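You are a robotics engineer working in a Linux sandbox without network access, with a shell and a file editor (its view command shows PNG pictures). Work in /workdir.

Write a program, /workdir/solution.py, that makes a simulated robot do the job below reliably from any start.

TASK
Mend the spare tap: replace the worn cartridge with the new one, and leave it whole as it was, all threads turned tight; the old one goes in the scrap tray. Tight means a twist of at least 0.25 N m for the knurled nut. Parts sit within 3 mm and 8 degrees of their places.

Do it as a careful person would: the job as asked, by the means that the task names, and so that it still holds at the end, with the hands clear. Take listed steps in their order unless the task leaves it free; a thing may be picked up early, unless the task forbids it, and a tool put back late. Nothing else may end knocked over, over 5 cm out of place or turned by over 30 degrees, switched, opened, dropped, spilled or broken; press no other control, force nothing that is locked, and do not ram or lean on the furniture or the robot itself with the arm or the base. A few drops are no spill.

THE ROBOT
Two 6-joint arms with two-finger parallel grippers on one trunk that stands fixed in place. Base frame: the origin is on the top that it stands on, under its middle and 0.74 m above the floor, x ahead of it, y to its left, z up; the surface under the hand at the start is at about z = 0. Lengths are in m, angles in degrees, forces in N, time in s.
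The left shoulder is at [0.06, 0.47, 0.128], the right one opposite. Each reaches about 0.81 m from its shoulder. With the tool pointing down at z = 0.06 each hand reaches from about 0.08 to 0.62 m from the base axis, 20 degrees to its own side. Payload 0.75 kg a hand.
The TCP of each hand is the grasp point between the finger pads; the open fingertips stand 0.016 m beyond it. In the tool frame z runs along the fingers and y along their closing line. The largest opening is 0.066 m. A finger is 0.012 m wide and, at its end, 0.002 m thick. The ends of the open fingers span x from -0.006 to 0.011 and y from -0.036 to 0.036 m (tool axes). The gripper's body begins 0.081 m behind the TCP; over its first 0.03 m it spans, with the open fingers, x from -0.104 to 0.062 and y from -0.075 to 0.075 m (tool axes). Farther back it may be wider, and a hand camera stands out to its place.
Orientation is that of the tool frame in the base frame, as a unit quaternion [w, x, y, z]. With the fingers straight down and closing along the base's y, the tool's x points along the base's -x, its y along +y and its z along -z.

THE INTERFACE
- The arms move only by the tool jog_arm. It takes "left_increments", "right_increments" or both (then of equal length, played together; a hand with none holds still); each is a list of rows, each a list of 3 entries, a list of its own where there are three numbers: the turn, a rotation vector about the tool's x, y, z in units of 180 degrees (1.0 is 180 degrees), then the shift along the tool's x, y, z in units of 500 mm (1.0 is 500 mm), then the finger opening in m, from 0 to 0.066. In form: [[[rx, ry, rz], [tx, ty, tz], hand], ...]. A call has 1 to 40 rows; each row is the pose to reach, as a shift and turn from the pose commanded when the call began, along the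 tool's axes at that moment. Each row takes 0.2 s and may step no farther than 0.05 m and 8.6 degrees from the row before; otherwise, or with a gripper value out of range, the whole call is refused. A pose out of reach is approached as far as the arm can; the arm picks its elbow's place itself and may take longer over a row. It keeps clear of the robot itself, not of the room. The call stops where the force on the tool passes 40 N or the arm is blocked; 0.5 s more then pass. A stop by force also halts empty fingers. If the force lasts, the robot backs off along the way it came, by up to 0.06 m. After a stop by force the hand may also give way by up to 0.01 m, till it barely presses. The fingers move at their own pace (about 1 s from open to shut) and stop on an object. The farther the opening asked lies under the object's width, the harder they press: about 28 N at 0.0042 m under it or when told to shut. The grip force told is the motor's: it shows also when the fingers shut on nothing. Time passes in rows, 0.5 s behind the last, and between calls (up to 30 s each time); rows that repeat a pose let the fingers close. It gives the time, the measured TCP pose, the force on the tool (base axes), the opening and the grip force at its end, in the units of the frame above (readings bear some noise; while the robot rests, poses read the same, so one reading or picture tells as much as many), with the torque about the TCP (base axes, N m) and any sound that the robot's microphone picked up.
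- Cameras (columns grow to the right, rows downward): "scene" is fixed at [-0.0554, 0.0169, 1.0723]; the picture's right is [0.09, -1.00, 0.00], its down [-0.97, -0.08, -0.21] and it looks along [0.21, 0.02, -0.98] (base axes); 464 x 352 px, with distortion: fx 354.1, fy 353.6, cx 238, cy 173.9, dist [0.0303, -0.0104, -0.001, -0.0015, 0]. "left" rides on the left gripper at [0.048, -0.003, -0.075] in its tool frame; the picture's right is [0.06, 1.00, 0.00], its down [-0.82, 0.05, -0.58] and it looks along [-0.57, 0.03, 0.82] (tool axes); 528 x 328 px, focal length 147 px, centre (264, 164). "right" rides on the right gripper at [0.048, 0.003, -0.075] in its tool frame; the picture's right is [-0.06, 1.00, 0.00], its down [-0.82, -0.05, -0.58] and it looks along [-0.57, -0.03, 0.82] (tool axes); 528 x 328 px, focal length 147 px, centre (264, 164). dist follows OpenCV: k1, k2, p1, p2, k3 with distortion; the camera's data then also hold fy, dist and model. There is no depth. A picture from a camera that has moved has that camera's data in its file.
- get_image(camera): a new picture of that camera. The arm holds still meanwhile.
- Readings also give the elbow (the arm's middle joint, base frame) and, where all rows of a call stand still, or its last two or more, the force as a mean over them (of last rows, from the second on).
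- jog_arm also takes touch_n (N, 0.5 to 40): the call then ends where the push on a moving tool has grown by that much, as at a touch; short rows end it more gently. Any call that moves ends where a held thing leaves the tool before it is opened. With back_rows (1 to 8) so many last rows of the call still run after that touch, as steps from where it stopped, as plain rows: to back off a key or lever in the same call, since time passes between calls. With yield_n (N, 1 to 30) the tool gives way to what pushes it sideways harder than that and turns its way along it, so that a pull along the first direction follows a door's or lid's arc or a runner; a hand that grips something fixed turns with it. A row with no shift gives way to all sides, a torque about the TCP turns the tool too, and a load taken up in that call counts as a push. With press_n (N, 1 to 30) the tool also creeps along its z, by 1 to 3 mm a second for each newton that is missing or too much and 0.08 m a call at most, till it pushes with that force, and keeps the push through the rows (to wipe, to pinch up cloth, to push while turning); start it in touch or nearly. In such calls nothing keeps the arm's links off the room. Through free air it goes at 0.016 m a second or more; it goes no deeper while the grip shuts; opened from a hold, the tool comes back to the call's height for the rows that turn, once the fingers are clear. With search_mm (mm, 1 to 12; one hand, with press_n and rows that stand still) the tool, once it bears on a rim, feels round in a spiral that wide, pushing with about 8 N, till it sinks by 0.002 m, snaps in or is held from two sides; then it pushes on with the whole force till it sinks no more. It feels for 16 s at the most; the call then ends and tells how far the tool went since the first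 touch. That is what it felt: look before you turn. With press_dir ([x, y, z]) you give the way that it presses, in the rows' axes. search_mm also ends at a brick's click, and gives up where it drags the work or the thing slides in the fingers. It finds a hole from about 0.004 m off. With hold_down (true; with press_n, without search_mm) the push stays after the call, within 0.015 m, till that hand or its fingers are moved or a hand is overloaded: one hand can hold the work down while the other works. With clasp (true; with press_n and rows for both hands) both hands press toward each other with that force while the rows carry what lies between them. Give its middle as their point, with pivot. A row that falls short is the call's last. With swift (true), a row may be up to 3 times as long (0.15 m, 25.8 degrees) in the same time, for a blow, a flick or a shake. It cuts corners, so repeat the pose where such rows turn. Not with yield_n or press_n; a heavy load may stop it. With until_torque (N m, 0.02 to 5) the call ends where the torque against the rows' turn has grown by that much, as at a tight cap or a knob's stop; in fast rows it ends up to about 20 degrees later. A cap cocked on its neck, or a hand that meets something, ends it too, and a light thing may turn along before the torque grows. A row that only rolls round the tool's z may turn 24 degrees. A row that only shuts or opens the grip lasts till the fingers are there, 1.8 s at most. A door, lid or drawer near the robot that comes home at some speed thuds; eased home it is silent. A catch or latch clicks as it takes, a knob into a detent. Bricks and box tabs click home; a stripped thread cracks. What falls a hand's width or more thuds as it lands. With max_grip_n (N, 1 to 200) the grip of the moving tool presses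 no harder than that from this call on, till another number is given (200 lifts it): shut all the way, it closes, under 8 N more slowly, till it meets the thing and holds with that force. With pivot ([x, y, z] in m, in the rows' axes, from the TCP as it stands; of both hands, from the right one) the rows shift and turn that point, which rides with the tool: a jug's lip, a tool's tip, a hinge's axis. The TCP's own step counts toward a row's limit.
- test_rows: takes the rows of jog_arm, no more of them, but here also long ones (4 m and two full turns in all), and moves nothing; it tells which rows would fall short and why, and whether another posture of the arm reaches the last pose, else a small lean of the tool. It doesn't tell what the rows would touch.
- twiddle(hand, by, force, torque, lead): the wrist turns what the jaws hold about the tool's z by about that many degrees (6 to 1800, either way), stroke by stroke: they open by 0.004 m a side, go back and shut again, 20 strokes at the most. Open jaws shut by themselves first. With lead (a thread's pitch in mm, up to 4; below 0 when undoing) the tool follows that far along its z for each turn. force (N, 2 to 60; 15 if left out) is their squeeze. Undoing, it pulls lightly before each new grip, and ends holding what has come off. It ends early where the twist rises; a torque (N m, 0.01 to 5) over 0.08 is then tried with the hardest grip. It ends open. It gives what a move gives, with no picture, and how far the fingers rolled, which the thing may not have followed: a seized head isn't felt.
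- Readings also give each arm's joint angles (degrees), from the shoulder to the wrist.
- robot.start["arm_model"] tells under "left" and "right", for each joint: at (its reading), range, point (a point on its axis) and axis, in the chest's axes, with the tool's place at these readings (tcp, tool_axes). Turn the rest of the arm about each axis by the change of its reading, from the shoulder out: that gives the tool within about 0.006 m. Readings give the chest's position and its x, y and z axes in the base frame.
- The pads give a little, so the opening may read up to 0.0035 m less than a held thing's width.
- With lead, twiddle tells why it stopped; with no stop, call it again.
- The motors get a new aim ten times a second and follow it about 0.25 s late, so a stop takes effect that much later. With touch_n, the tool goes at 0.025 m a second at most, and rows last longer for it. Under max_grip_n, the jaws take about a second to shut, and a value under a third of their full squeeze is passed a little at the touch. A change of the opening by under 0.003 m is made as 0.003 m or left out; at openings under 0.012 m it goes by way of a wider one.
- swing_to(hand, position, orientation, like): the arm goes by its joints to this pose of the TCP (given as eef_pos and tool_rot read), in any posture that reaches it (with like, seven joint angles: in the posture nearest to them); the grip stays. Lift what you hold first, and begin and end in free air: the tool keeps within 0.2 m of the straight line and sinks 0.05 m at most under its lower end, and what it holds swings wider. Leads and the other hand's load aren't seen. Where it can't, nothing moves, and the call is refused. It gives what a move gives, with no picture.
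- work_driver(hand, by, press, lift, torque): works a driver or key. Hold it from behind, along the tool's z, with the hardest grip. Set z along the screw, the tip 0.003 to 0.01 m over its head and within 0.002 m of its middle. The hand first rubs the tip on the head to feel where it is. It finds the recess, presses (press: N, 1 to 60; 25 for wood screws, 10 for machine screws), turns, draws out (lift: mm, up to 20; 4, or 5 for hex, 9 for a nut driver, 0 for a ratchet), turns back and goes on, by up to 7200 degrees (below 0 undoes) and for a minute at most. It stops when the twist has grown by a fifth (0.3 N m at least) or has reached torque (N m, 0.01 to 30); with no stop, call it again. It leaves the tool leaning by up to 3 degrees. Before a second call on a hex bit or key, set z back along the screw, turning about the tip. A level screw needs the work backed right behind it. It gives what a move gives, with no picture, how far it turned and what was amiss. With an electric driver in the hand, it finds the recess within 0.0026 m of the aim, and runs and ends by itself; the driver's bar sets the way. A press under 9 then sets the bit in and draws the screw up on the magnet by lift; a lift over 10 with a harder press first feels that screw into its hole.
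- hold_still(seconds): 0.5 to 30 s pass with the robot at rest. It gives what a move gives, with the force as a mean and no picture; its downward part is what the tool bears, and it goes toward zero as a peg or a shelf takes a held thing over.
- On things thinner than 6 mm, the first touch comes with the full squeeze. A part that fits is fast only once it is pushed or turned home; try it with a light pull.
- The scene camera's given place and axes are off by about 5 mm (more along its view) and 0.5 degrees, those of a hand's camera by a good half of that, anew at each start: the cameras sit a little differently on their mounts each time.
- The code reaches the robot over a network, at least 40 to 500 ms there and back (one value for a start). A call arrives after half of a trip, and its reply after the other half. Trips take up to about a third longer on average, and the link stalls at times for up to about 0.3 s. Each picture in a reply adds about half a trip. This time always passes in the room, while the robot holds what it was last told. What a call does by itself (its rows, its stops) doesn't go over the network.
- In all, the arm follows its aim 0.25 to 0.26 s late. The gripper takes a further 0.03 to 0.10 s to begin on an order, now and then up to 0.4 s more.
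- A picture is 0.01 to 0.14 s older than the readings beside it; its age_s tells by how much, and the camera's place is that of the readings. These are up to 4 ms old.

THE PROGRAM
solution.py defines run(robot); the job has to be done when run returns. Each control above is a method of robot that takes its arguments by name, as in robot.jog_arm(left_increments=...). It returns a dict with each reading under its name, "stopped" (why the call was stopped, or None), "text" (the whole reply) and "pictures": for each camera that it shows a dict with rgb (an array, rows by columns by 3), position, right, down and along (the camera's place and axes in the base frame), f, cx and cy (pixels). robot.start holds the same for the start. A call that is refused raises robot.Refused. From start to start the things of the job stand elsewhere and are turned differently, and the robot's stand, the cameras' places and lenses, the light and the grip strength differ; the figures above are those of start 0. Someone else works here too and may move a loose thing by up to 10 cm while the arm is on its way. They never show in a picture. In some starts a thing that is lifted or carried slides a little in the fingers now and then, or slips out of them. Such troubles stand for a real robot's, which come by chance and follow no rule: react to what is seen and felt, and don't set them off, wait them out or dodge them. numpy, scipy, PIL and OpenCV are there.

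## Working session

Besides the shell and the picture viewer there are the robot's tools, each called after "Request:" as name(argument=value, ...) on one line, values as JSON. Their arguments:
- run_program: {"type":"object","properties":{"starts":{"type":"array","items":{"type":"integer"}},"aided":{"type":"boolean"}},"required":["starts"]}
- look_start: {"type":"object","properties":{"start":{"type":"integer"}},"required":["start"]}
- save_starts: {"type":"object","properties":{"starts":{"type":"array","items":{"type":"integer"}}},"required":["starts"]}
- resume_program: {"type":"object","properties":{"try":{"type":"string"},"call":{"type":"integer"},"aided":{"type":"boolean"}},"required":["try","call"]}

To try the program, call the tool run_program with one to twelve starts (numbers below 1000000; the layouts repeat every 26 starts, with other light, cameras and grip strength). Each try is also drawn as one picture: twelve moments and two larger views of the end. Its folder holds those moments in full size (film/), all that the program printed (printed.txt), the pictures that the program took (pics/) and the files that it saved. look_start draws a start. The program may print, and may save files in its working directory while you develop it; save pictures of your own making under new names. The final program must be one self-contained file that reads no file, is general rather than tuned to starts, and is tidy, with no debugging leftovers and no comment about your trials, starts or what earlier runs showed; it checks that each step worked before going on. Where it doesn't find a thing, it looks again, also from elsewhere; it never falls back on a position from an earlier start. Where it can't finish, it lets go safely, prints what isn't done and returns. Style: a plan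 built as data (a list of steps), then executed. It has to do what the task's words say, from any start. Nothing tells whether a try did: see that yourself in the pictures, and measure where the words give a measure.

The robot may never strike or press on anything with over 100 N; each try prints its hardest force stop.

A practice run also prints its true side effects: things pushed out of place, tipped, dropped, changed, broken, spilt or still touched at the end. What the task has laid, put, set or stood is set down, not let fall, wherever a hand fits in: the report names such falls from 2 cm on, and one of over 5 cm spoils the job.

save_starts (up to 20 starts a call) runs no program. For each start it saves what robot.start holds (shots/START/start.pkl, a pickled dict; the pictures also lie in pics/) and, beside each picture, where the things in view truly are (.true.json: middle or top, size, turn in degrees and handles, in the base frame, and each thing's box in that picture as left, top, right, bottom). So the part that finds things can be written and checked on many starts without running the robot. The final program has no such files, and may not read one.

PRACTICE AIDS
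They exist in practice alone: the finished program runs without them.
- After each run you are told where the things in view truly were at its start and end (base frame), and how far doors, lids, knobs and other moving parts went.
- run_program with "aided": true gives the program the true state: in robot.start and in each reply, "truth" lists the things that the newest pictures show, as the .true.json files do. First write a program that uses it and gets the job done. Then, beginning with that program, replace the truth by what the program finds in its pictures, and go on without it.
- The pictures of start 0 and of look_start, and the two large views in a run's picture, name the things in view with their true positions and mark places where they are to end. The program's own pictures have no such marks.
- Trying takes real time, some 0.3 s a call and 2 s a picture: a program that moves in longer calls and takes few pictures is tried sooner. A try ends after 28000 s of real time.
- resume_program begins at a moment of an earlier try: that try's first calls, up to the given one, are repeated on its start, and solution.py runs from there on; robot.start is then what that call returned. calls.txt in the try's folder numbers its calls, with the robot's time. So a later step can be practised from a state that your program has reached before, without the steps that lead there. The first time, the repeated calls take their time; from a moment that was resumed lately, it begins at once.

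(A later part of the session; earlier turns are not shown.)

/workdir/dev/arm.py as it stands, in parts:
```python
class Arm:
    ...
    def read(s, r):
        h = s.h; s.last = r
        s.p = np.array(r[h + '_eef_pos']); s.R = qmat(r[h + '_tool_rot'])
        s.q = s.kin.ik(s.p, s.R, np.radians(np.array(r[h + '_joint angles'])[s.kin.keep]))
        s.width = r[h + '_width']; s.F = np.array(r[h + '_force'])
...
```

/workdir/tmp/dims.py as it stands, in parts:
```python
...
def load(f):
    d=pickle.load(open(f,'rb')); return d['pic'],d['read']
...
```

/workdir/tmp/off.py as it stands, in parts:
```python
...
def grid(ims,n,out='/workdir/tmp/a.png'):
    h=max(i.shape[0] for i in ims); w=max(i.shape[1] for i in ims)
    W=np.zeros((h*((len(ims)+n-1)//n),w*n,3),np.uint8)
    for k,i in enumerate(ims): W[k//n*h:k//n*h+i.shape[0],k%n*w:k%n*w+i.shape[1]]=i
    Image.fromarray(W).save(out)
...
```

```bash
cd /workdir && cat src/c_vision.py
```

```text
# ---------------------------------------------------------------- pictures

Fit = namedtuple('Fit', 'pose support')
CELL = .003
TABLE = np.stack(np.meshgrid(np.arange(-.03, .55, CELL), np.arange(-.6, .6, CELL), [0], indexing='ij'), -1)[:, :, 0]


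class View:
    """A picture as planes of coolness, redness, yellowness and light, and its camera's pose."""

    def __init__(self, picture):
        red, green, blue = cv2.split(cv2.GaussianBlur(picture['rgb'].astype(np.float32), (0, 0), .6))
        self.planes = np.dstack([(blue - red) / (blue + red + 12), (red - green) / (red + green + 12),
                                 (green - blue) / (green + blue + 12), np.sqrt((red + green + blue) / 765)])
        axes = np.column_stack([picture['right'], picture['down'], picture['along']])
        self.camera = pose(Rotation.from_matrix(axes).as_matrix(), picture['position'])
        self.focal = picture['f']
        self.middle = np.array([picture['cx'], picture['cy']]) - .5
        self.hidden = np.zeros(red.shape, np.uint8)

    def project(self, place, points):
        """Pixels and depths of points that are given in the frame place."""
        local = carried(inverse(self.camera) @ place, points)
        depth = np.maximum(local[..., 2:], .004)
        return self.focal * local[..., :2] / depth + self.middle, depth

    def sample(self, pixels):
        flat = pixels.reshape(-1, pixels.shape[-2], 2).astype(np.float32)
        values = cv2.remap(self.planes, flat[..., 0], flat[..., 1], cv2.INTER_LINEAR, borderMode=cv2.BORDER_REPLICATE)
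        return values.reshape(pixels.shape[:-1] + (4,))

    def visible(self, pixels, hidden):
        height, width = hidden.shape
        shown = (pixels > 2).all(-1) & (pixels < [width - 3, height - 3]).all(-1)
        column, row = np.rint(pixels[shown]).astype(int).T
        shown[shown] = hidden[row, column] == 0
        return shown

    def hide(self, place, solids, hidden=None):
        """Leaves what lies behind these solids out of the fits to come."""
        hidden = self.hidden if hidden is None else hidden
        for solid in solids:
            hull = cv2.convexHull(np.rint(self.project(place, solid.corners)[0]).astype(np.int32))
            cv2.fillConvexPoly(hidden, hull, 1)
            cv2.polylines(hidden, [hull], True, 1, 2)

    def edges(self, place, solids, gap=2.):
        """Points on the model's visible edges: position, pixel, outward normal, contrast, solid's number."""
        hidden = self.hidden.copy()
        found = [(np.zeros((0, 3)), np.zeros((0, 2)), np.zeros((0, 2)), np.zeros((0, 5)), np.zeros(0, int))]
        for number, solid in reversed(list(enumerate(solids))):
            lines = list(solid.lines)
            if solid.outline:
                hull = cv2.convexHull(self.project(place, solid.corners)[0].astype(np.float32), returnPoints=False)
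                lines.append((solid.corners[np.r_[hull[:, 0], hull[0]]], solid.outline))
            for line, contrast in lines:
                start, depth = self.project(place, line)
                run = np.diff(start, axis=0)
                length = np.linalg.norm(run, axis=1) + 1e-9
                passed = np.r_[0, np.cumsum(length)]
                along = np.arange(gap / 2, min(passed[-1], 4000), gap)
                side = np.searchsorted(passed, along) - 1
                share = ((along - passed[side]) / length[side])[:, None]
                pixels = start[side] + run[side] * share
                share = share * depth[side] / (share * depth[side] + (1 - share) * depth[side + 1])
                points = line[side] * (1 - share) + line[side + 1] * share
                sense = np.sign(cv2.contourArea(start.astype(np.float32), oriented=True))
                normals = run[side][:, ::-1] * [sense, -sense] / length[side, None]
                shown = self.visible(pixels, hidden)
                found.append((points[shown], pixels[shown], normals[shown],
                              np.tile(contrast, (shown.sum(), 1)), np.full(shown.sum(), number)))
            self.hide(place, [solid], hidden)
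        return [np.concatenate(column) for column in zip(*found)]

    def strength(self, pixels, normals, contrast):
        """How much the picture looks like the wanted edge at these pixels."""
        step = (self.sample(pixels - .8 * normals) - self.sample(pixels + .8 * normals)) * contrast[..., :4]
        return np.where(contrast[..., 4], step.sum(-1), np.linalg.norm(step, axis=-1))

    def nearest_edge(self, pixels, normals, contrast, reach):
        """The distance along each normal to the likeliest edge, and that edge's weight."""
        steps = np.arange(-reach - .5, reach + .51, .25)
        values = self.strength(pixels[:, None] + normals[:, None] * steps[:, None], normals[:, None], contrast[:, None])
        middle = values[:, 2:-2]
        peaks = (middle >= values[:, 1:-3]) & (middle > values[:, 3:-1]) & (middle > 0)
        best = np.argmax(peaks * middle * np.exp(-.5 * (steps[2:-2] / reach) ** 2), 1)
        rows = np.arange(len(best))
        before, top, behind = (values[rows, best + k] for k in (0, 2, 4))
        finer = np.clip(.25 * (before - behind) / np.minimum(before - 2 * top + behind, -1e-6), -.3, .3)
        return steps[best + 2] + finer, peaks[rows, best] * np.clip(top / .4, 0, 1) ** 2

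    def slide(self, place, solids, reach):
        """Slides the model level by up to reach: its best score and pose."""
        points, _, normals, contrast, _ = self.edges(place, solids, 3.)
        if len(points) < 12:
            return 0., place
        few = slice(None, None, 1 + len(points) // 120)
        points, normals, contrast = carried(place, points[few]), normals[few], contrast[few]
        stride = self.project(np.eye(4), points)[1].mean() / self.focal
        span = np.arange(-round(reach / stride), round(reach / stride) + 1) * stride
        moves = np.stack(np.meshgrid(span, span, [0]), -1).reshape(-1, 1, 3)
        pixels = self.project(np.eye(4), points + moves)[0]
        values = np.clip(self.strength(pixels, normals, contrast) / .6, -.3, 1)
        scores = np.where(self.visible(pixels, self.hidden), values, .2).mean(1)
        return scores.max(), shift(*moves[np.argmax(scores), 0]) @ place

    def fit(self, place, solids, spread, pivot, expected=None, reaches=(3, 2, 1.5, 1.5)):
        """Fits a pose to the edges; spread is how far it may shift and turn (about pivot) from expected."""
        def moved(change):
            return shift(*change[:3]) @ turn(change[3:], pivot) @ expected

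        expected = place if expected is None else expected
        spread = np.asarray(spread, float)
        offset = place @ inverse(expected)
        change = np.r_[carried(offset, pivot) - pivot, turn_of(offset)]
        for reach in reaches:
            points, pixels, normals, contrast, owner = self.edges(moved(change), solids)
            if len(points) < 12:
                return Fit(expected, 0.)
            misses, weights = self.nearest_edge(pixels, normals, contrast, reach)
            slopes = np.column_stack([((self.project(moved(change + nudge), points)[0] - pixels) * normals).sum(1)
                                      for nudge in np.diag(spread) / 1000]) * 1000
            step = np.zeros(6)
            for softness in (1., .6, .4, .3, .3):
                trust = weights / (1 + ((misses - slopes @ step) / (reach * softness)) ** 2)
                step = np.linalg.solve(slopes.T @ (slopes * trust[:, None]) + np.eye(6),
                                       slopes.T @ (trust * misses) - change / spread)
            change = change + step * spread
        agreeing = np.sqrt(weights) * (abs(misses - slopes @ step) < .8)
        self.last = pixels, normals, misses - slopes @ step, weights, owner, points
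        return Fit(moved(change), agreeing.mean())

    def from_above(self, height):
        """The picture laid on a level plane over the table, each plane less the wood's; and where it shows."""
        pixels, depth = self.project(shift(z=height), TABLE)
        shown = self.visible(pixels, self.hidden) & (depth[..., 0] > .02)
        planes = self.sample(pixels)
        warm = shown & (planes[..., 0] < -.1) & (planes[..., 1] < .25)
        if not warm.any():
            raise Trouble('the table does not show')
        return planes - np.median(planes[warm], 0), shown

    def patch(self, tint, size, height, yaws):
        """The rectangle on the table that stands out most by its tint: its score and pose."""
        planes, shown = self.from_above(height)
        colour = np.clip(planes @ tint[0] - tint[1], 0, 1) * shown
        best = 0., None
        for yaw in yaws:
            means = []
            for kernel in footprint(size, yaw), footprint(np.add(size, .04), yaw) - footprint(size, yaw):
                seen = cv2.filter2D(shown.astype(float), -1, kernel, borderType=cv2.BORDER_CONSTANT)
                means.append(cv2.filter2D(colour, -1, kernel, borderType=cv2.BORDER_CONSTANT)
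                             / np.maximum(seen, .6 * kernel.sum()))
            scores = means[0] - means[1]
            if scores.max() > best[0]:
                best = scores.max(), standing(TABLE[np.unravel_index(np.argmax(scores), scores.shape)], yaw)
        return best


def footprint(size, yaw=0.):
    """A turned rectangle as a mask with the table's grid."""
    span = np.arange(-44, 45) * CELL
    local = carried(turn(-UP * yaw), np.stack(np.meshgrid(span, span, [0], indexing='ij'), -1)[:, :, 0])
    return (abs(local[..., :2]) <= np.divide(size, 2)).all(-1).astype(float)
```

```bash
cd /workdir && cat src/d_arm.py dev/hook.py dev/s1.py tmp/off.py tmp/v.py
```

```text
# ---------------------------------------------------------------- arms

OPEN = .066
CRUISE = .24


class Arm:
    """One arm with its hand and camera.

    The hand truly leans against what the motors read, and the camera sits a little off its given
    place. Both are measured in pictures, and pose is the reading with that lean put right.
    """

    def __init__(self, robot, side):
        start = robot.start
        self.robot, self.side = robot, side
        self.outward = 1 if side == 'left' else -1
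        self.model = start['arm_model'][side]
        self.shoulder = np.add(start['chest position'], self.model['point'][1])
        self.lean = np.eye(3)
        self.opening = OPEN
        self.part = self.hold = None
        self.note(start)
        view = View(start['pictures'][side])
        view.camera = self.given_mount = inverse(self.reading) @ view.camera
        model = fingers(self.width)
        found = view.fit(view.slide(np.eye(4), model, .007)[1], model, [.0025] * 3 + [.3] * 3,
                         view.camera[:3, 3], np.eye(4), (5, 3, 2, 1.5))
        self.mount = inverse(found.pose) @ self.given_mount

    def note(self, reply):
        w, x, y, z = reply[f'{self.side}_tool_rot']
        self.reading = pose(Rotation.from_quat([x, y, z, w]).as_matrix(), reply[f'{self.side}_eef_pos'])
        self.width = reply[f'{self.side}_width']
        self.angles = np.array(reply[f'{self.side}_joint angles'])
        self.reply = reply

    @property
    def pose(self):
        return pose(self.lean @ self.reading[:3, :3], self.reading[:3, 3])

    @property
    def height(self):
        return self.reading[2, 3]

    def look(self):
        view = View(self.robot.get_image(camera=self.side)['pictures'][self.side])
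        self.reading = view.camera @ inverse(self.given_mount)
        view.camera = self.pose @ self.mount
        view.hide(self.pose, fingers(self.width))
        return view

    def rows(self, changes):
        return {f'{self.side}_increments': [[(turn_of(change) / 180).tolist(), (change[:3, 3] * 2).tolist(), self.opening]
                                            for change in changes]}

    def changes(self, targets):
        return [inverse(self.reading) @ pose(self.lean.T @ target[:3, :3], target[:3, 3]) for target in targets]

    def play(self, changes, **options):
        """Runs rows, given as changes of the tool frame; tells whether they were stopped."""
        self.note(self.robot.jog_arm(**self.rows(changes), **options))
        if self.part and self.width < self.part.width - .005:
            lost, self.part = self.part, None
            raise Trouble(f'the {lost.name} has left the fingers')
        return bool(self.reply['stopped'])

    def reaches(self, target):
        """Whether the arm can go straight to a pose."""
        change = self.changes([target])
        return 'fall short' not in self.robot.test_rows(**self.rows(change))['text']

    def move(self, *waypoints, pace=.03, **options):
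        """Goes straight from waypoint to waypoint, by at most pace a row."""
        targets = [self.pose]
        for waypoint in waypoints:
            start = targets[-1]
            way, roll = waypoint[:3, 3] - start[:3, 3], turn_of(waypoint @ inverse(start))
            count = math.ceil(max(np.linalg.norm(way) / pace, np.linalg.norm(roll) / 8, 1))
            targets += [shift(*way * share) @ turn(roll * share, start[:3, 3]) @ start
                        for share in np.arange(1, count + 1) / count]
        changes = [np.eye(4)] + self.changes(targets[1:])
        return any(self.play([inverse(changes[first]) @ change for change in changes[first + 1:first + 41]], **options)
                   for first in range(0, len(changes) - 1, 40))

    def travel(self, target):
        """Goes over everything on the table and comes down to target; the joints' slack is then taken up."""
        level = max(CRUISE, target[2, 3] + .012)
        waypoints = [shift(z=level - target[2, 3]) @ target]
        if self.height < level - .03:
            waypoints.insert(0, shift(z=level - self.height) @ self.pose)
        if self.move(*waypoints) or self.move(target):
            raise Trouble(f'the {self.side} arm was stopped on its way')

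    def grip(self, opening):
        self.opening = opening
        self.play([np.eye(4)])

    def lower(self, target, steer=True):
        """Sinks to target in steps that grow shorter, steering on the way; tells how far above it was held up."""
        owed = 0.
        while self.height > target[2, 3] + .0006 and owed < .005:
            before = self.pose
            left = self.height - target[2, 3]
            step = min(left, np.clip(left / 3, .0025, .01))
            aside = (target[:2, 3] - before[:2, 3]) * .7 * steer
            roll = turn_of(target @ inverse(before)) * .7 * steer
            if self.move(shift(*aside, -step) @ turn(roll, before[:3, 3]) @ before):
                break
            sunk = before[2, 3] - self.height
            owed = 0. if sunk > .4 * step else owed + max(step, .0015) - sunk
        return self.height - target[2, 3]

    def tool_at(self, angles):
        """The tool's pose at these joint angles, and each joint's moment for a unit force down."""
        place, axes = np.eye(4), []
        for angle, at, point, axis in zip(angles, *(self.model[key] for key in ('at', 'point', 'axis'))):
            axes.append((carried(place, point), place[:3, :3] @ axis))
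            place = place @ turn(np.multiply(axis, angle - at), point)
        tool = place @ pose(Rotation.from_matrix(np.transpose(self.model['tool_axes'])).as_matrix(), self.model['tcp'])
        return tool, np.array([-np.cross(axis, tool[:3, 3] - point)[2] for point, axis in axes])


import pickle, time, base64, zlib
np.set_printoptions(precision=1, suppress=True, linewidth=220, floatmode='fixed')
LOG = []
class Spy:
    def __init__(s, robot): s.r = robot; s.n = 0; s.start = robot.start; s.Refused = robot.Refused; s.pic = None; s.truth = None; s.clock = 0
    def __getattr__(s, name):
        def call(**kw):
            s.n += 1; r = getattr(s.r, name)(**kw)
            if name == 'get_image': s.pic = r['pictures'][kw['camera']]; s.truth = r.get('truth')
            s.clock = r.get('clock', s.clock)
            return r
        return call
def brief(a, tag=''):
    L = a.reply; h = a.side; P = a.pose
    extra = [l for l in L['text'].split('\n') if not l.startswith(('left_', 'right_', 'chest', 'clock', 'right joints', 'left joints', 'stops so far'))]
    print('  #%d %.0fs %s%s' % (a.robot.n, L['clock'], h[0], tag), P[:3, 3] * 1000, 'yaw %.1f' % yaw_of(P @ inverse(pointing_down())), 'lean', lean_of(P @ turn([180, 0, 0]))[:2], 'F', L[h + '_force'], 'Tz', L[h + '_ft_torque'][2], 'w %.1f' % (L[h + '_width'] * 1000), 'g', L[h + '_grip_force'], extra or '')
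_note = Arm.note
def note(a, r):
    _note(a, r)
    if hasattr(a, 'mount'): brief(a)
Arm.note = note
_look = Arm.look
JOB = [None]
def state(job):
    return {k: v for k, v in job.__dict__.items() if k not in ('robot', 'left', 'right', 'main')} | {'main': getattr(getattr(job, 'main', None), 'side', None)} | {h: {k: (v.name if k == 'part' and v else v) for k, v in getattr(job, h).__dict__.items() if k not in ('robot', 'reply')} for h in ('left', 'right')} | {'mounted': [p.name for p in job.mounted]}
def look(a):
    v = _look(a); s = a.robot
    pickle.dump(dict(pic=s.pic, truth=s.truth, side=a.side, pose=a.pose, mount=a.mount, width=a.width, state=state(JOB[0]) if JOB[0] else None), open('v%03d.pkl' % s.n, 'wb'))
    print('  #%d look' % s.n)
    return v
Arm.look = look
def truth(s, *names):
    for t in s.truth or []:
        if 'centre' in t and any(n in t['name'] for n in names): print('     TRUTH', t['name'], t['centre'], t.get('yaw'), t.get('tilt'), t.get('foot_top_z'))
def run(robot):
    robot = Spy(robot); L, R = Arm(robot, 'left'), Arm(robot, 'right')
    for a in (L, R):
        a.move(shift(.22, .24 * a.outward, .28) @ pointing_down(0, -10)); a.look()
    r = robot.test_rows(**L.rows([shift(z=.01)])); print(r)
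    r = robot.test_rows(**L.rows([shift(.16, -.23, .2)])); print(r)
    L.move(shift(.22, .30, .24) @ pointing_down(-50, 10)); L.look()
    print(L.tool_at(L.angles))
import sys, pickle, glob, json, time
from PIL import Image
for _f in sorted(glob.glob('/workdir/src/*.py')): exec(open(_f).read())
np.set_printoptions(precision=2,suppress=True,linewidth=220,floatmode='fixed',sign=' ')
def qpose(rd,h):
    q=rd[h+'_tool_rot']; return pose(Rotation.from_quat([q[1],q[2],q[3],q[0]]).as_matrix(),rd[h+'_eef_pos'])
def overlay(v,rgb,items,s=3,box=(150,10,380,230),title=''):
    im=((rgb/255.)**.7*255).astype(np.uint8); im=cv2.resize(im,None,fx=s,fy=s,interpolation=cv2.INTER_CUBIC)
    for place,solids in items:
      P,px,nr,ct,ow=v.edges(place,solids)
      if not len(P): continue
      ms,ws=v.nearest_edge(px,nr,ct,1.5)
      for q,m,w in zip(px,ms,ws):
        c=(0,255,0) if w>.25 and abs(m)<.5 else (255,255,0) if w>.25 and abs(m)<1 else (255,0,255)
        cv2.circle(im,tuple(np.round(((q+.5)*s-.5)*8).astype(int)),7,c,-1,cv2.LINE_AA,3)
    im=np.ascontiguousarray(im[box[1]*s:box[3]*s,box[0]*s:box[2]*s]); cv2.putText(im,title,(3,14),0,.5,(0,255,255),1); return im
def grid(ims,n,out='/workdir/tmp/a.png'):
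    h=max(i.shape[0] for i in ims); w=max(i.shape[1] for i in ims)
    W=np.zeros((h*((len(ims)+n-1)//n),w*n,3),np.uint8)
    for k,i in enumerate(ims): W[k//n*h:k//n*h+i.shape[0],k%n*w:k%n*w+i.shape[1]]=i
    Image.fromarray(W).save(out)
def start_truth(s):
    T={}
    for f in glob.glob(f'/workdir/shots/{s%26}/pics/*.true.json'):
        for t in json.load(open(f))['things']:
            if 'centre' in t: T[t['name']]=t
    y=T['spare tap']['yaw']+90; a=np.array(T['spare tap']['centre'][:2])+.03*np.array([np.cos(np.radians(y)),np.sin(np.radians(y))])
    P={k:standing([*t['centre'][:2],0],t.get('yaw',0)+90) for k,t in T.items()}; P['tap']=standing([*a,0],y); return P
import sys; sys.path.insert(0,'dev')
from viz import *
out=sys.argv[1]; n=int(sys.argv[2]); s=int(sys.argv[3]); box=[int(x) for x in sys.argv[4].split(',')]
ims=[]
for f in sys.argv[5:]:
    rgb=np.array(Image.open(f).convert('RGB'))
    ims.append(big(np.ascontiguousarray(rgb[box[1]:box[3],box[0]:box[2]]),s))
    cv2.putText(ims[-1],f[-22:],(3,14),0,.5,(255,255,0),1)
grid(ims,n,out)
```

```bash
cd /workdir && ls runs | tail -15 && ls runs/018_start38 && cat runs/018_start38/printed.txt | head -40 && cat tmp/lay.py tmp/c1.py && nproc && free -g
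```

```text
017_start0
017_start12
017_start5
018_start26
018_start27
018_start28
018_start29
018_start30
018_start31
018_start38
018_start40
018_start41
018_start45
018_start46
018_start49
calls.txt
film
film.png
pics
printed.txt
solution.py
v002.pkl
v004.pkl
v008.pkl
  #1 2s l [220.3 244.1 277.1] yaw 0.2 lean [-1.0 -9.8] F [-2.4, 2.3, -1.4] Tz 0.0 w 65.9 g 0.0 
  #2 look
  #3 4s r [ 220.2 -242.0  283.2] yaw 0.2 lean [ 0.0 -9.4] F [-0.1, -0.1, 2.0] Tz 0.06 w 65.9 g 0.1 
  #4 look
{'stopped': None, 'text': 'every row is in reach', 'every row is in reach': '', 'truth': [{'name': 'spare tap', 'centre': [0.142, -0.124, 0.067], 'size': [0.15, 0.179, 0.133], 'yaw': -92.0, 'tilt': 0, 'foot_top_z': [0.0, 0.133]}, {'name': 'new cartridge', 'centre': [0.094, 0.108, 0.041], 'size': [0.03, 0.032, 0.074], 'yaw': -105.0, 'tilt': 0, 'foot_top_z': [0.004, 0.078]}, {'name': 'mixer handle', 'centre': [0.141, -0.124, 0.177], 'size': [0.038, 0.099, 0.024], 'yaw': -92.0, 'tilt': 3, 'foot_top_z': [0.162, 0.191]}, {'name': 'dome cover', 'centre': [0.172, -0.126, 0.139], 'size': [0.053, 0.053, 0.047], 'yaw': -92.0, 'tilt': 0, 'foot_top_z': [0.115, 0.162]}, {'name': 'scrap tray', 'top': [0.174, -0.319, 0.004], 'size': [0.104, 0.124], 'yaw': -100.0}, {'name': 'scrap tray', 'centre': [0.174, -0.319, 0.013], 'size': [0.11, 0.13, 0.025], 'yaw': -100.0, 'tilt': 0, 'foot_top_z': [0.0, 0.025]}, {'name': 'parts tray', 'centre': [0.154, 0.154, 0.006], 'size': [0.2, 0.17, 0.012], 'yaw': -105.0, 'tilt': 0, 'foot_top_z': [0.0, 0.012]}, {'name': 'leaflet', 'centre': [0.457, -0.089, 0.133], 'size': [0.42, 0.193, 0.265], 'yaw': -92.0, 'tilt': 0, 'foot_top_z': [0.0, 0.265]}], 'pictures': {}}
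{'stopped': None, 'text': "left hand would fall short: row 1 (row 1: the arm would meet the robot's body; short by 0.009 m and 0.0 degrees; no clear posture reaches the last pose from here; it does with the tool turned by [-15.0, 0.0, 2.0] degrees about the base axes)", 'left hand would fall short': "row 1 (row 1: the arm would meet the robot's body; short by 0.009 m and 0.0 degrees; no clear posture reaches the last pose from here; it does with the tool turned by [-15.0, 0.0, 2.0] degrees about the base axes)", 'truth': [{'name': 'spare tap', 'centre': [0.142, -0.124, 0.067], 'size': [0.15, 0.179, 0.133], 'yaw': -92.0, 'tilt': 0, 'foot_top_z': [0.0, 0.133]}, {'name': 'new cartridge', 'centre': [0.094, 0.108, 0.041], 'size': [0.03, 0.032, 0.074], 'yaw': -105.0, 'tilt': 0, 'foot_top_z': [0.004, 0.078]}, {'name': 'mixer handle', 'centre': [0.141, -0.124, 0.177], 'size': [0.038, 0.099, 0.024], 'yaw': -92.0, 'tilt': 3, 'foot_top_z': [0.162, 0.191]}, {'name': 'dome cover', 'centre': [0.172, -0.126, 0.139], 'size': [0.053, 0.053, 0.047], 'yaw': -92.0, 'tilt': 0, 'foot_top_z': [0.115, 0.162]}, {'name': 'scrap tray', 'top': [0.174, -0.319, 0.004], 'size': [0.104, 0.124], 'yaw': -100.0}, {'name': 'scrap tray', 'centre': [0.174, -0.319, 0.013], 'size': [0.11, 0.13, 0.025], 'yaw': -100.0, 'tilt': 0, 'foot_top_z': [0.0, 0.025]}, {'name': 'parts tray', 'centre': [0.154, 0.154, 0.006], 'size': [0.2, 0.17, 0.012], 'yaw': -105.0, 'tilt': 0, 'foot_top_z': [0.0, 0.012]}, {'name': 'leaflet', 'centre': [0.457, -0.089, 0.133], 'size': [0.42, 0.193, 0.265], 'yaw': -92.0, 'tilt': 0, 'foot_top_z': [0.0, 0.265]}], 'pictures': {}}
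  #7 7s l [220.3 276.9 248.5] yaw -35.3 lean [3.0 1.6] F [-1.5, 2.2, -3.2] Tz 0.01 w 65.9 g 0.0 ['the left upper arm leant on something, up to 39 N', 'hardest press of base, trunk or arm so far: 38 N', 'stopped in row 7 (left hand): the arm was blocked (upper arm on something outside); the commanded pose is now the measured one']
  #8 look
(array([[-0.8,  0.6,  0.0,  0.2],
       [ 0.6,  0.8, -0.1,  0.3],
       [-0.1, -0.0, -1.0,  0.1],
       [ 0.0,  0.0,  0.0,  1.0]]), array([ 0.0,  0.3,  0.0,  0.3, -0.0,  0.0,  0.0]))
import json,glob,numpy as np
for s in range(26):
    T={}
    for f in glob.glob(f'shots/{s}/pics/*.true.json'):
        for t in json.load(open(f))['things']:
            if 'centre' in t: T[t['name']]=t
    L=np.array([.06,.47]);R=np.array([.06,-.47]); n=np.linalg.norm
    y=T['spare tap']['yaw']+90; a=np.array(T['spare tap']['centre'][:2])+.03*np.array([np.cos(np.radians(y)),np.sin(np.radians(y))])
    c=np.array(T['new cartridge']['centre'][:2]); sc=np.array(T['scrap tray']['centre'][:2])
    print('%2d tap %.3f %6.3f yaw %3d dL %.3f dR %.3f | new %.3f %.3f yaw %3d dL %.3f pole %.3f | scrap %.3f %.3f yaw %3d dR %.3f | tray'%(s,*a,y,n(a-L),n(a-R),*c,T['new cartridge']['yaw']+90,n(c-L),n(c),*sc,T['scrap tray']['yaw']+90,n(sc-R)),T.get('parts tray',{'centre':[0,0]})['centre'][:2],)
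exec(open('/workdir/tmp/off.py').read())
ims=[]
for s in range(26):
    d=pickle.load(open(f'/workdir/shots/{s}/start.pkl','rb')); T=start_truth(s); out=[]
    for cam in ('scene','right'):
        v=View(d['pictures'][cam])
        if cam!='scene': v.hide(qpose(d,cam),fingers(.066))
        for name,args in (('tap',((np.array([5,0,0,0]),1.1),(.12,.15),.015,range(-60,61,6))),('scrap tray',((np.array([0,5,0,0]),.5),(.11,.13),.015,range(-45,46,15))),('new cartridge',((np.array([5,0,0,0]),2.2),(.03,.03),.02,[0]))):
            sc,P=v.patch(*args); 
            out.append('%.2f %4d %4d'%(sc,np.linalg.norm((P-T[name])[:2,3])*1000,yaw_of(P)-yaw_of(T[name])) if P is not None else '   none       ')
        pl,sh=v.from_above(.015)
        if s%3==0: ims.append(np.dstack([np.clip(pl[...,1]*500,0,255),np.clip(pl[...,0]*200+60,0,255),np.clip(pl[...,0]*400,0,255)]).astype(np.uint8)[::-1,::-1]*sh[::-1,::-1,None])
    print(s,' | '.join(out))
grid(ims,4)
2
               total        used        free      shared  buff/cache   available
Mem:               3           0           3           0           0           3
Swap:              0           0           0
```

View /workdir/start0/pics/000_scene.png

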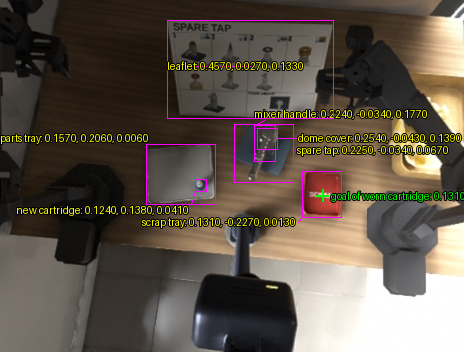

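```bash
cd /workdir && export OMP_NUM_THREADS=1 OPENBLAS_NUM_THREADS=1 && python3 tmp/lay.py && cat > tmp/s2.py <<'E'
exec(open('/workdir/tmp/off.py').read())
ims=[]
for s in (26,28,30,38,41,45):
    for n in (2,4):
        d=pickle.load(open(f'/workdir/runs/018_start{s}/v{n:03d}.pkl','rb'))
        im=d['pic']['rgb'].copy(); cv2.putText(im,f'{s} {d["side"]}',(3,14),0,.5,(0,255,255),1); ims.append(im)
grid(ims,3)
E
python3 tmp/s2.py
```

```text
 0 tap 0.254 -0.042 yaw -16 dL 0.548 dR 0.470 | new 0.124 0.138 yaw  11 dL 0.338 pole 0.186 | scrap 0.131 -0.227 yaw   1 dR 0.253 | tray [0.157, 0.206]
 1 tap 0.236 -0.071 yaw -15 dL 0.569 dR 0.436 | new 0.129 0.138 yaw  14 dL 0.339 pole 0.189 | scrap 0.175 -0.256 yaw   7 dR 0.243 | tray [0.159, 0.207]
 2 tap 0.194  0.010 yaw   1 dL 0.480 dR 0.498 | new 0.077 0.242 yaw -22 dL 0.229 pole 0.254 | scrap 0.123 -0.176 yaw  -1 dR 0.301 | tray [0.142, 0.28]
 3 tap 0.228 -0.012 yaw  19 dL 0.511 dR 0.488 | new 0.101 0.158 yaw  -6 dL 0.315 pole 0.188 | scrap 0.139 -0.219 yaw -11 dR 0.263 | tray [0.153, 0.213]
 4 tap 0.233  0.016 yaw  36 dL 0.486 dR 0.516 | new 0.140 0.179 yaw   6 dL 0.302 pole 0.227 | scrap 0.122 -0.230 yaw   7 dR 0.248 | tray [0.179, 0.244]
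 5 tap 0.231  0.024 yaw  10 dL 0.477 dR 0.523 | new 0.105 0.187 yaw  -9 dL 0.287 pole 0.214 | scrap 0.123 -0.229 yaw -10 dR 0.249 | tray [0.16, 0.239]
 6 tap 0.193 -0.000 yaw  -2 dL 0.488 dR 0.488 | new 0.117 0.164 yaw  -7 dL 0.311 pole 0.201 | scrap 0.179 -0.201 yaw   7 dR 0.294 | tray [0.17, 0.218]
 7 tap 0.234 -0.003 yaw  27 dL 0.504 dR 0.498 | new 0.113 0.173 yaw  19 dL 0.302 pole 0.207 | scrap 0.126 -0.221 yaw   1 dR 0.258 | tray [0.137, 0.245]
 8 tap 0.206  0.012 yaw   7 dL 0.481 dR 0.503 | new 0.065 0.188 yaw -18 dL 0.282 pole 0.199 | scrap 0.156 -0.191 yaw  -7 dR 0.295 | tray [0.128, 0.231]
 9 tap 0.229 -0.040 yaw -10 dL 0.537 dR 0.462 | new 0.158 0.152 yaw  25 dL 0.333 pole 0.219 | scrap 0.171 -0.236 yaw  17 dR 0.259 | tray [0.175, 0.226]
10 tap 0.239 -0.021 yaw -23 dL 0.522 dR 0.483 | new 0.071 0.210 yaw -25 dL 0.260 pole 0.222 | scrap 0.156 -0.220 yaw -15 dR 0.268 | tray [0.138, 0.245]
11 tap 0.185 -0.049 yaw  -2 dL 0.534 dR 0.439 | new 0.062 0.189 yaw -25 dL 0.281 pole 0.199 | scrap 0.135 -0.236 yaw  27 dR 0.246 | tray [0.129, 0.224]
12 tap 0.172 -0.125 yaw  -2 dL 0.605 dR 0.363 | new 0.094 0.108 yaw -15 dL 0.364 pole 0.143 | scrap 0.174 -0.319 yaw -10 dR 0.189 | tray [0, 0]
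13 tap 0.222 -0.049 yaw   2 dL 0.544 dR 0.451 | new 0.066 0.191 yaw -16 dL 0.279 pole 0.202 | scrap 0.149 -0.225 yaw  11 dR 0.261 | tray [0.128, 0.236]
14 tap 0.228 -0.043 yaw -20 dL 0.540 dR 0.459 | new 0.063 0.205 yaw -35 dL 0.265 pole 0.214 | scrap 0.126 -0.230 yaw  24 dR 0.249 | tray [0.136, 0.228]
15 tap 0.214 -0.072 yaw -22 dL 0.564 dR 0.426 | new 0.065 0.152 yaw -14 dL 0.318 pole 0.165 | scrap 0.174 -0.286 yaw  -5 dR 0.216 | tray [0, 0]
16 tap 0.240  0.014 yaw  30 dL 0.490 dR 0.516 | new 0.144 0.182 yaw  17 dL 0.300 pole 0.232 | scrap 0.170 -0.226 yaw  29 dR 0.268 | tray [0.17, 0.253]
17 tap 0.201 -0.025 yaw -14 dL 0.515 dR 0.467 | new 0.120 0.144 yaw  11 dL 0.331 pole 0.187 | scrap 0.120 -0.231 yaw -11 dR 0.246 | tray [0.154, 0.211]
18 tap 0.184 -0.035 yaw   2 dL 0.520 dR 0.452 | new 0.078 0.166 yaw -23 dL 0.305 pole 0.183 | scrap 0.137 -0.245 yaw   0 dR 0.238 | tray [0.144, 0.203]
19 tap 0.185 -0.132 yaw  -9 dL 0.614 dR 0.361 | new 0.115 0.088 yaw  -4 dL 0.386 pole 0.145 | scrap 0.136 -0.318 yaw -39 dR 0.170 | tray [0, 0]
20 tap 0.236 -0.025 yaw -25 dL 0.525 dR 0.479 | new 0.074 0.166 yaw  -1 dL 0.304 pole 0.182 | scrap 0.133 -0.225 yaw -28 dR 0.256 | tray [0.122, 0.225]
21 tap 0.245  0.004 yaw  15 dL 0.502 dR 0.509 | new 0.101 0.183 yaw  -3 dL 0.290 pole 0.209 | scrap 0.146 -0.182 yaw   7 dR 0.301 | tray [0.15, 0.241]
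22 tap 0.233 -0.030 yaw  13 dL 0.529 dR 0.473 | new 0.116 0.189 yaw -16 dL 0.287 pole 0.222 | scrap 0.133 -0.240 yaw -14 dR 0.241 | tray [0.176, 0.234]
23 tap 0.257  0.031 yaw   6 dL 0.481 dR 0.538 | new 0.126 0.178 yaw   2 dL 0.299 pole 0.218 | scrap 0.144 -0.208 yaw  -9 dR 0.275 | tray [0.17, 0.24]
24 tap 0.255 -0.035 yaw  10 dL 0.541 dR 0.477 | new 0.078 0.164 yaw -18 dL 0.307 pole 0.182 | scrap 0.139 -0.224 yaw  13 dR 0.258 | tray [0.14, 0.208]
25 tap 0.211 -0.032 yaw  -4 dL 0.524 dR 0.463 | new 0.093 0.196 yaw   0 dL 0.276 pole 0.217 | scrap 0.145 -0.202 yaw -10 dR 0.281 | tray [0.139, 0.256]
```

View /workdir/tmp/a.png

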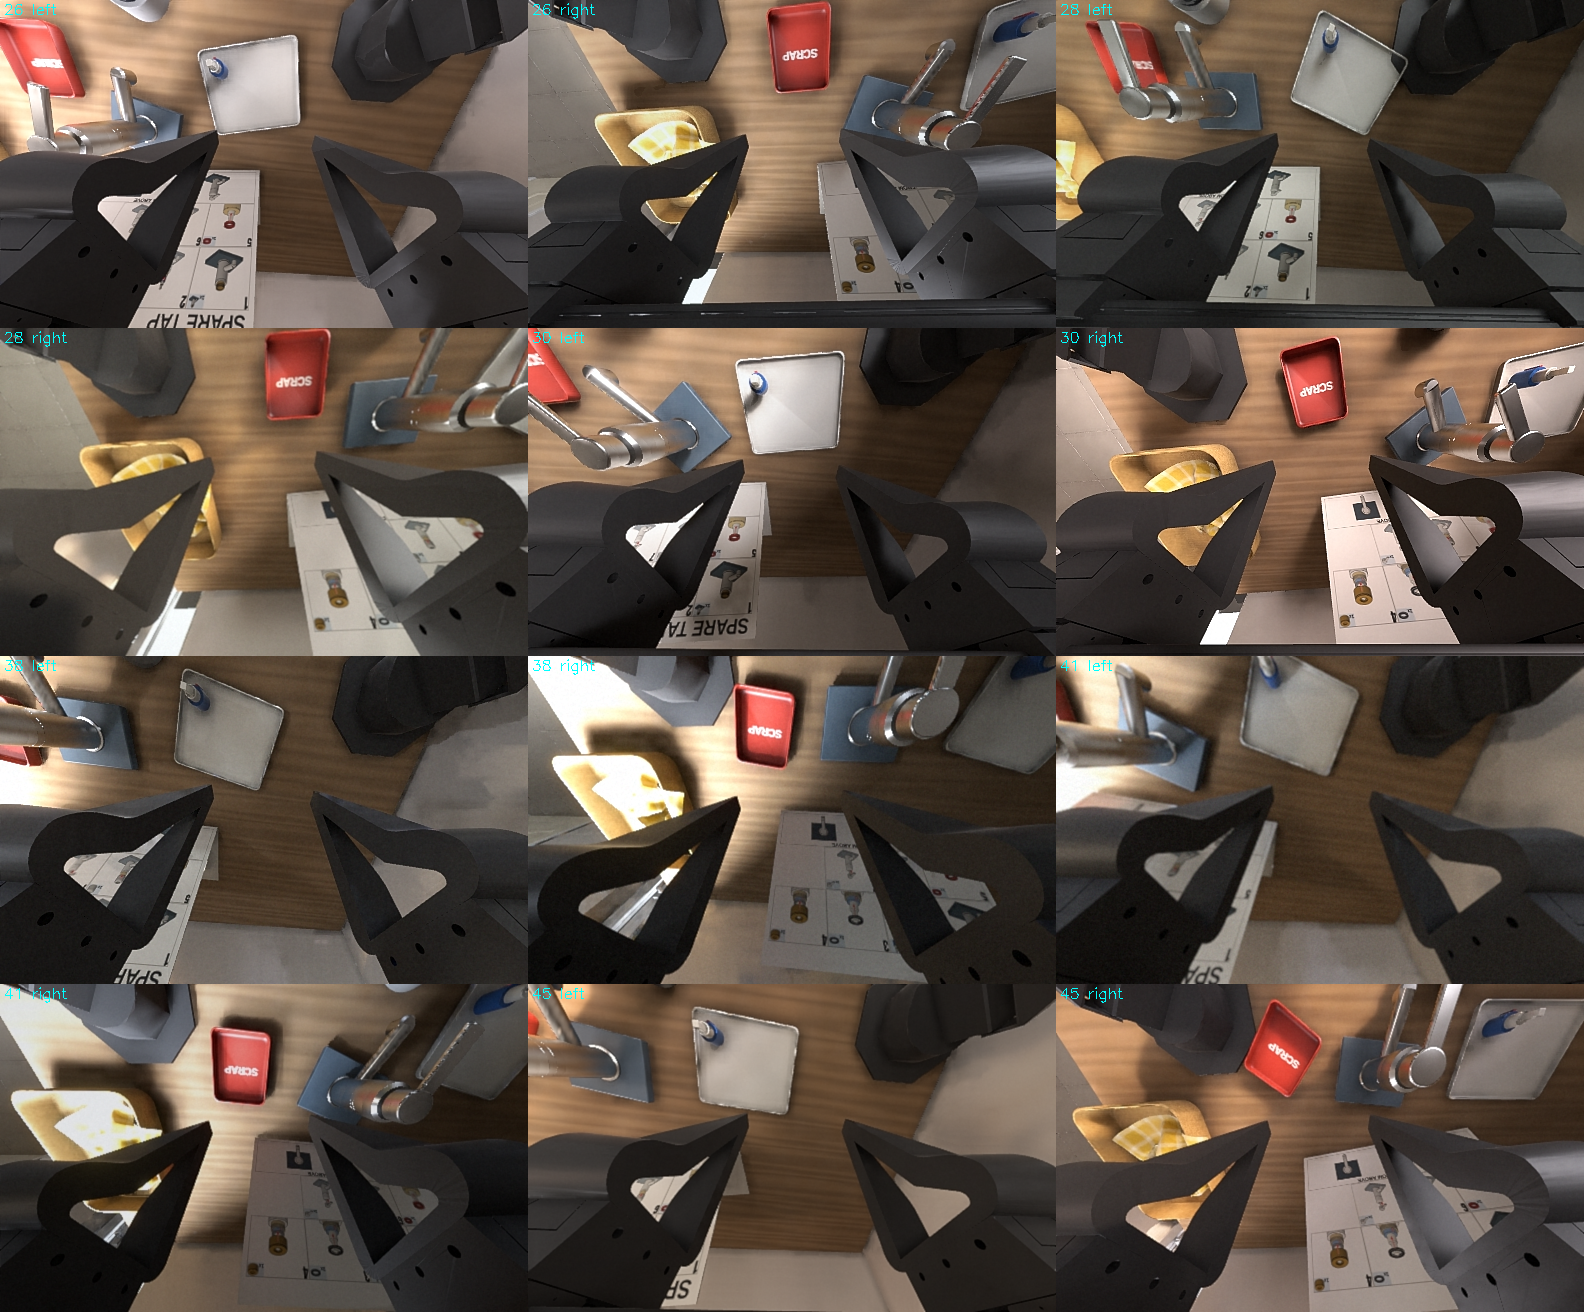

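```bash
cd /workdir && ls runs && for r in runs/01[0-7]*; do echo == $r; grep -i "handle" $r/printed.txt | tail -2 | cut -c1-260; done; python3 - <<'E'
import json,glob
for s in (0,2,12,19,23):
    T={}
    for f in glob.glob(f'/workdir/shots/{s}/pics/*.true.json'):
        for t in json.load(open(f))['things']:
            if 'centre' in t: T[t['name']]=t
    print(s)
    for k,t in T.items(): print('   ',k,t['centre'],t['size'],t.get('yaw'))
E
```

```text
002_start1
004_start0
005_start0
006_start0
007_start0
008_start0
009_start0
010_start0
011_start0
011_start12
011_start23
011_start5
012_start0
013_start0
014_start0
015_start0
016_start0
017_start0
017_start12
017_start5
018_start26
018_start27
018_start28
018_start29
018_start30
018_start31
018_start38
018_start40
018_start41
018_start45
018_start46
018_start49
== runs/010_start0
== runs/011_start0
== runs/011_start12
== runs/011_start23
== runs/011_start5
== runs/012_start0
== runs/013_start0
== runs/014_start0
   TRUTH {'name': 'mixer handle', 'centre': [0.272, -0.157, 0.012], 'size': [0.038, 0.099, 0.024], 'yaw': -104.0, 'tilt': 0, 'foot_top_z': [0.0, 0.024]}
== runs/015_start0
== runs/016_start0
== runs/017_start0
== runs/017_start12
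== runs/017_start5
0
    spare tap [0.225, -0.034, 0.067] [0.15, 0.179, 0.133] -106.0
    new cartridge [0.124, 0.138, 0.041] [0.03, 0.032, 0.074] -79.0
    mixer handle [0.224, -0.034, 0.177] [0.038, 0.099, 0.024] -106.0
    dome cover [0.254, -0.043, 0.139] [0.053, 0.053, 0.047] -106.0
    scrap tray [0.131, -0.227, 0.013] [0.11, 0.13, 0.025] -89.0
    leaflet [0.457, 0.027, 0.133] [0.42, 0.193, 0.265] -86.0
    parts tray [0.157, 0.206, 0.006] [0.2, 0.17, 0.012] -79.0
2
    spare tap [0.164, 0.009, 0.067] [0.15, 0.179, 0.133] -89.0
    new cartridge [0.077, 0.242, 0.041] [0.03, 0.032, 0.074] -112.0
    mixer handle [0.163, 0.009, 0.177] [0.038, 0.099, 0.024] -89.0
    dome cover [0.194, 0.01, 0.139] [0.053, 0.053, 0.047] -89.0
    leaflet [0.454, 0.023, 0.133] [0.42, 0.193, 0.265] -88.0
    scrap tray [0.123, -0.176, 0.013] [0.11, 0.13, 0.025] -91.0
    parts tray [0.142, 0.28, 0.006] [0.2, 0.17, 0.012] -112.0
12
    spare tap [0.142, -0.124, 0.067] [0.15, 0.179, 0.133] -92.0
    new cartridge [0.094, 0.108, 0.041] [0.03, 0.032, 0.074] -105.0
    mixer handle [0.141, -0.124, 0.177] [0.038, 0.099, 0.024] -92.0
    dome cover [0.172, -0.126, 0.139] [0.053, 0.053, 0.047] -92.0
    scrap tray [0.174, -0.319, 0.013] [0.11, 0.13, 0.025] -100.0Traceback (most recent call last):
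  File "<stdin>", line 8, in <module>
KeyError: 'size'
```

```bash
cd /workdir && python3 - <<'E'
import pickle,numpy as np
d=pickle.load(open('shots/0/start.pkl','rb'))
print(d.keys())
for k,v in d['arm_model']['left'].items(): print(k,v)
for s in range(26):
    d=pickle.load(open(f'shots/{s}/start.pkl','rb')); print(s,d['left_eef_pos'],d['right_eef_pos'],d['chest position'],d['left_elbow'])
E
cat dev/e13.py | head -80
```

```text
dict_keys(['stopped', 'text', 'clock', 'left_eef_pos', 'left_tool_rot', 'left_force', 'left_ft_torque', 'left_width', 'left_grip_force', 'left_joint angles', 'left_elbow', 'right_eef_pos', 'right_tool_rot', 'right_force', 'right_ft_torque', 'right_width', 'right_grip_force', 'right_joint angles', 'right_elbow', 'chest position', 'chest axes', 'pictures', 'arm_model'])
at [-0.19, -19.09, 0.0, 90.93, 0.07, 108.91, -0.22]
range [[-175.0, 175.0], [-104.0, 70.0], [0.0, 0.0], [2.0, 178.0], [-175.0, 175.0], [-105.0, 126.0], [-175.0, 175.0]]
point [[0.06, 0.47, -0.048], [0.06, 0.47, 0.0], [0.06, 0.47, 0.0], [0.0181, 0.4699, 0.303], [0.2082, 0.4705, 0.3654], [0.3032, 0.4708, 0.3966], [0.3018, 0.4707, 0.2918]]
axis [[0.0, 0.0, -1.0], [-0.0033, 1.0, 0.0], [0.0, 0.0, 0.0], [-0.0033, 1.0, 0.0], [-0.9501, -0.0031, -0.3118], [-0.0029, 1.0, -0.0012], [0.0129, 0.0013, 0.9999]]
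slides [False, False, False, False, False, False, False]
tcp [0.3007, 0.4706, 0.1968]
tool_axes [[-0.9999, 0.0002, 0.0122], [0.0001, 1.0, -0.0013], [-0.0122, -0.0013, -0.9999]]
0 [0.3007, 0.4707, 0.3247] [0.2926, -0.1979, 0.3157] [0.0001, 0.0, 0.128] [0.0181, 0.4698, 0.4309]
1 [0.3006, 0.4706, 0.3246] [0.3097, -0.2807, 0.3165] [0.0001, -0.0, 0.128] [0.018, 0.47, 0.431]
2 [0.2812, 0.0656, 0.315] [0.2649, -0.1144, 0.3155] [0.0001, 0.0, 0.1283] [0.164, 0.2801, 0.344]
3 [0.3005, 0.4703, 0.3251] [0.274, -0.2238, 0.3166] [-0.0, -0.0001, 0.1279] [0.0179, 0.4701, 0.4309]
4 [0.2668, 0.1108, 0.3154] [0.3019, -0.1843, 0.3423] [-0.0002, -0.0001, 0.1279] [0.13, 0.348, 0.3988]
5 [0.2753, 0.0859, 0.3154] [0.268, -0.1073, 0.3157] [0.0001, -0.0001, 0.128] [0.1472, 0.316, 0.3781]
6 [0.2723, 0.0965, 0.3157] [0.2885, -0.2045, 0.3166] [-0.0, -0.0, 0.128] [0.14, 0.3299, 0.3879]
7 [0.276, 0.086, 0.3151] [0.2973, -0.1917, 0.3159] [0.0, 0.0, 0.1278] [0.1471, 0.3161, 0.3772]
8 [0.2701, 0.1034, 0.3154] [0.3066, -0.1761, 0.316] [0.0, -0.0001, 0.128] [0.135, 0.3389, 0.3939]
9 [0.3006, 0.4706, 0.3249] [0.2791, -0.2161, 0.3164] [-0.0001, 0.0001, 0.1279] [0.0181, 0.4702, 0.431]
10 [0.3006, 0.4705, 0.3252] [0.3006, -0.1859, 0.3158] [-0.0001, -0.0, 0.1282] [0.018, 0.4699, 0.4312]
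11 [0.3004, 0.4702, 0.3248] [0.3067, -0.2842, 0.3168] [-0.0, -0.0001, 0.1279] [0.018, 0.47, 0.4311]
12 [0.3005, 0.4706, 0.3247] [0.3404, -0.3777, 0.3174] [0.0001, 0.0001, 0.128] [0.018, 0.4701, 0.4311]
13 [0.3007, 0.4696, 0.325] [0.2836, -0.3077, 0.3171] [0.0001, -0.0002, 0.128] [0.0182, 0.4699, 0.4311]
14 [0.3003, 0.4697, 0.3249] [0.3046, -0.2872, 0.3167] [-0.0, -0.0001, 0.128] [0.0181, 0.4701, 0.431]
15 [0.3005, 0.4703, 0.3249] [0.2903, -0.3015, 0.3542] [0.0, 0.0001, 0.128] [0.0181, 0.4701, 0.4311]
16 [0.2713, 0.0994, 0.3158] [0.2647, -0.1143, 0.3156] [0.0001, -0.0001, 0.1281] [0.1381, 0.333, 0.3901]
17 [0.301, 0.4703, 0.3383] [0.2752, -0.2228, 0.343] [0.0, 0.0, 0.1282] [0.023, 0.4699, 0.432]
18 [0.3007, 0.4695, 0.325] [0.2856, -0.3057, 0.317] [0.0, 0.0002, 0.1281] [0.0179, 0.47, 0.4311]
19 [0.3003, 0.4707, 0.3249] [0.283, -0.3082, 0.3167] [0.0002, 0.0, 0.1279] [0.0181, 0.47, 0.431]
20 [0.3004, 0.4698, 0.3246] [0.299, -0.1884, 0.3162] [0.0002, 0.0001, 0.1281] [0.0179, 0.4699, 0.4309]
21 [0.2753, 0.0867, 0.3156] [0.3099, -0.1706, 0.3161] [0.0001, -0.0002, 0.128] [0.1461, 0.317, 0.378]
22 [0.3004, 0.4698, 0.3256] [0.2761, -0.2207, 0.3165] [-0.0001, -0.0001, 0.1282] [0.0179, 0.4699, 0.431]
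23 [0.2563, 0.1338, 0.3163] [0.2636, -0.1178, 0.316] [0.0002, -0.0001, 0.1279] [0.115, 0.3753, 0.413]
24 [0.3009, 0.4697, 0.3253] [0.2939, -0.1959, 0.3161] [0.0001, 0.0001, 0.1283] [0.0179, 0.4699, 0.4309]
25 [0.3004, 0.4699, 0.325] [0.276, -0.221, 0.3165] [0.0, -0.0, 0.128] [0.0179, 0.4699, 0.431]
def run(robot):
    h = 'right'; a = Arm(robot, h)
    a.go([.28, -.12, .26], down(0), comp=0); a.go([.29, -.1, .21], down(0), comp=0)
    qc = a.q.copy(); log = []
    def cmd(q1, tag, hold=0):
        nonlocal qc
        p0, R0, _ = a.kin.fk(qc); p, R, _ = a.kin.fk(q1)
        rows = [[list(Rot.from_matrix(R0.T @ R).as_rotvec() / math.pi), list(R0.T @ (p - p0) / .5), .066]] * (1 + hold)
        a.read(robot.jog_arm(**{h + '_increments': rows})); qc = q1.copy()
        log.append((tag, qc, a.q, a.F, np.array(a.last[h + '_ft_torque']), a.last['clock'], a.kin.fk(a.q)[2]))
    for j, st, n in ((4, .15, 5), (3, .15, 5), (0, .08, 5), (2, .25, 6), (1, .3, 6)):
        for d in [1] * n + [-1] * (2 * n) + [1] * n:
            q = qc.copy(); q[j] += np.radians(st * d); cmd(q, 'j%d' % j, 1)
    for k in range(3):
        q = qc.copy(); q[2] += np.radians(2.5 * (-1) ** k); cmd(q, 'step')
        for i in range(5): cmd(q, 'wait')
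    pickle.dump(log, open('log.pkl', 'wb'))
```

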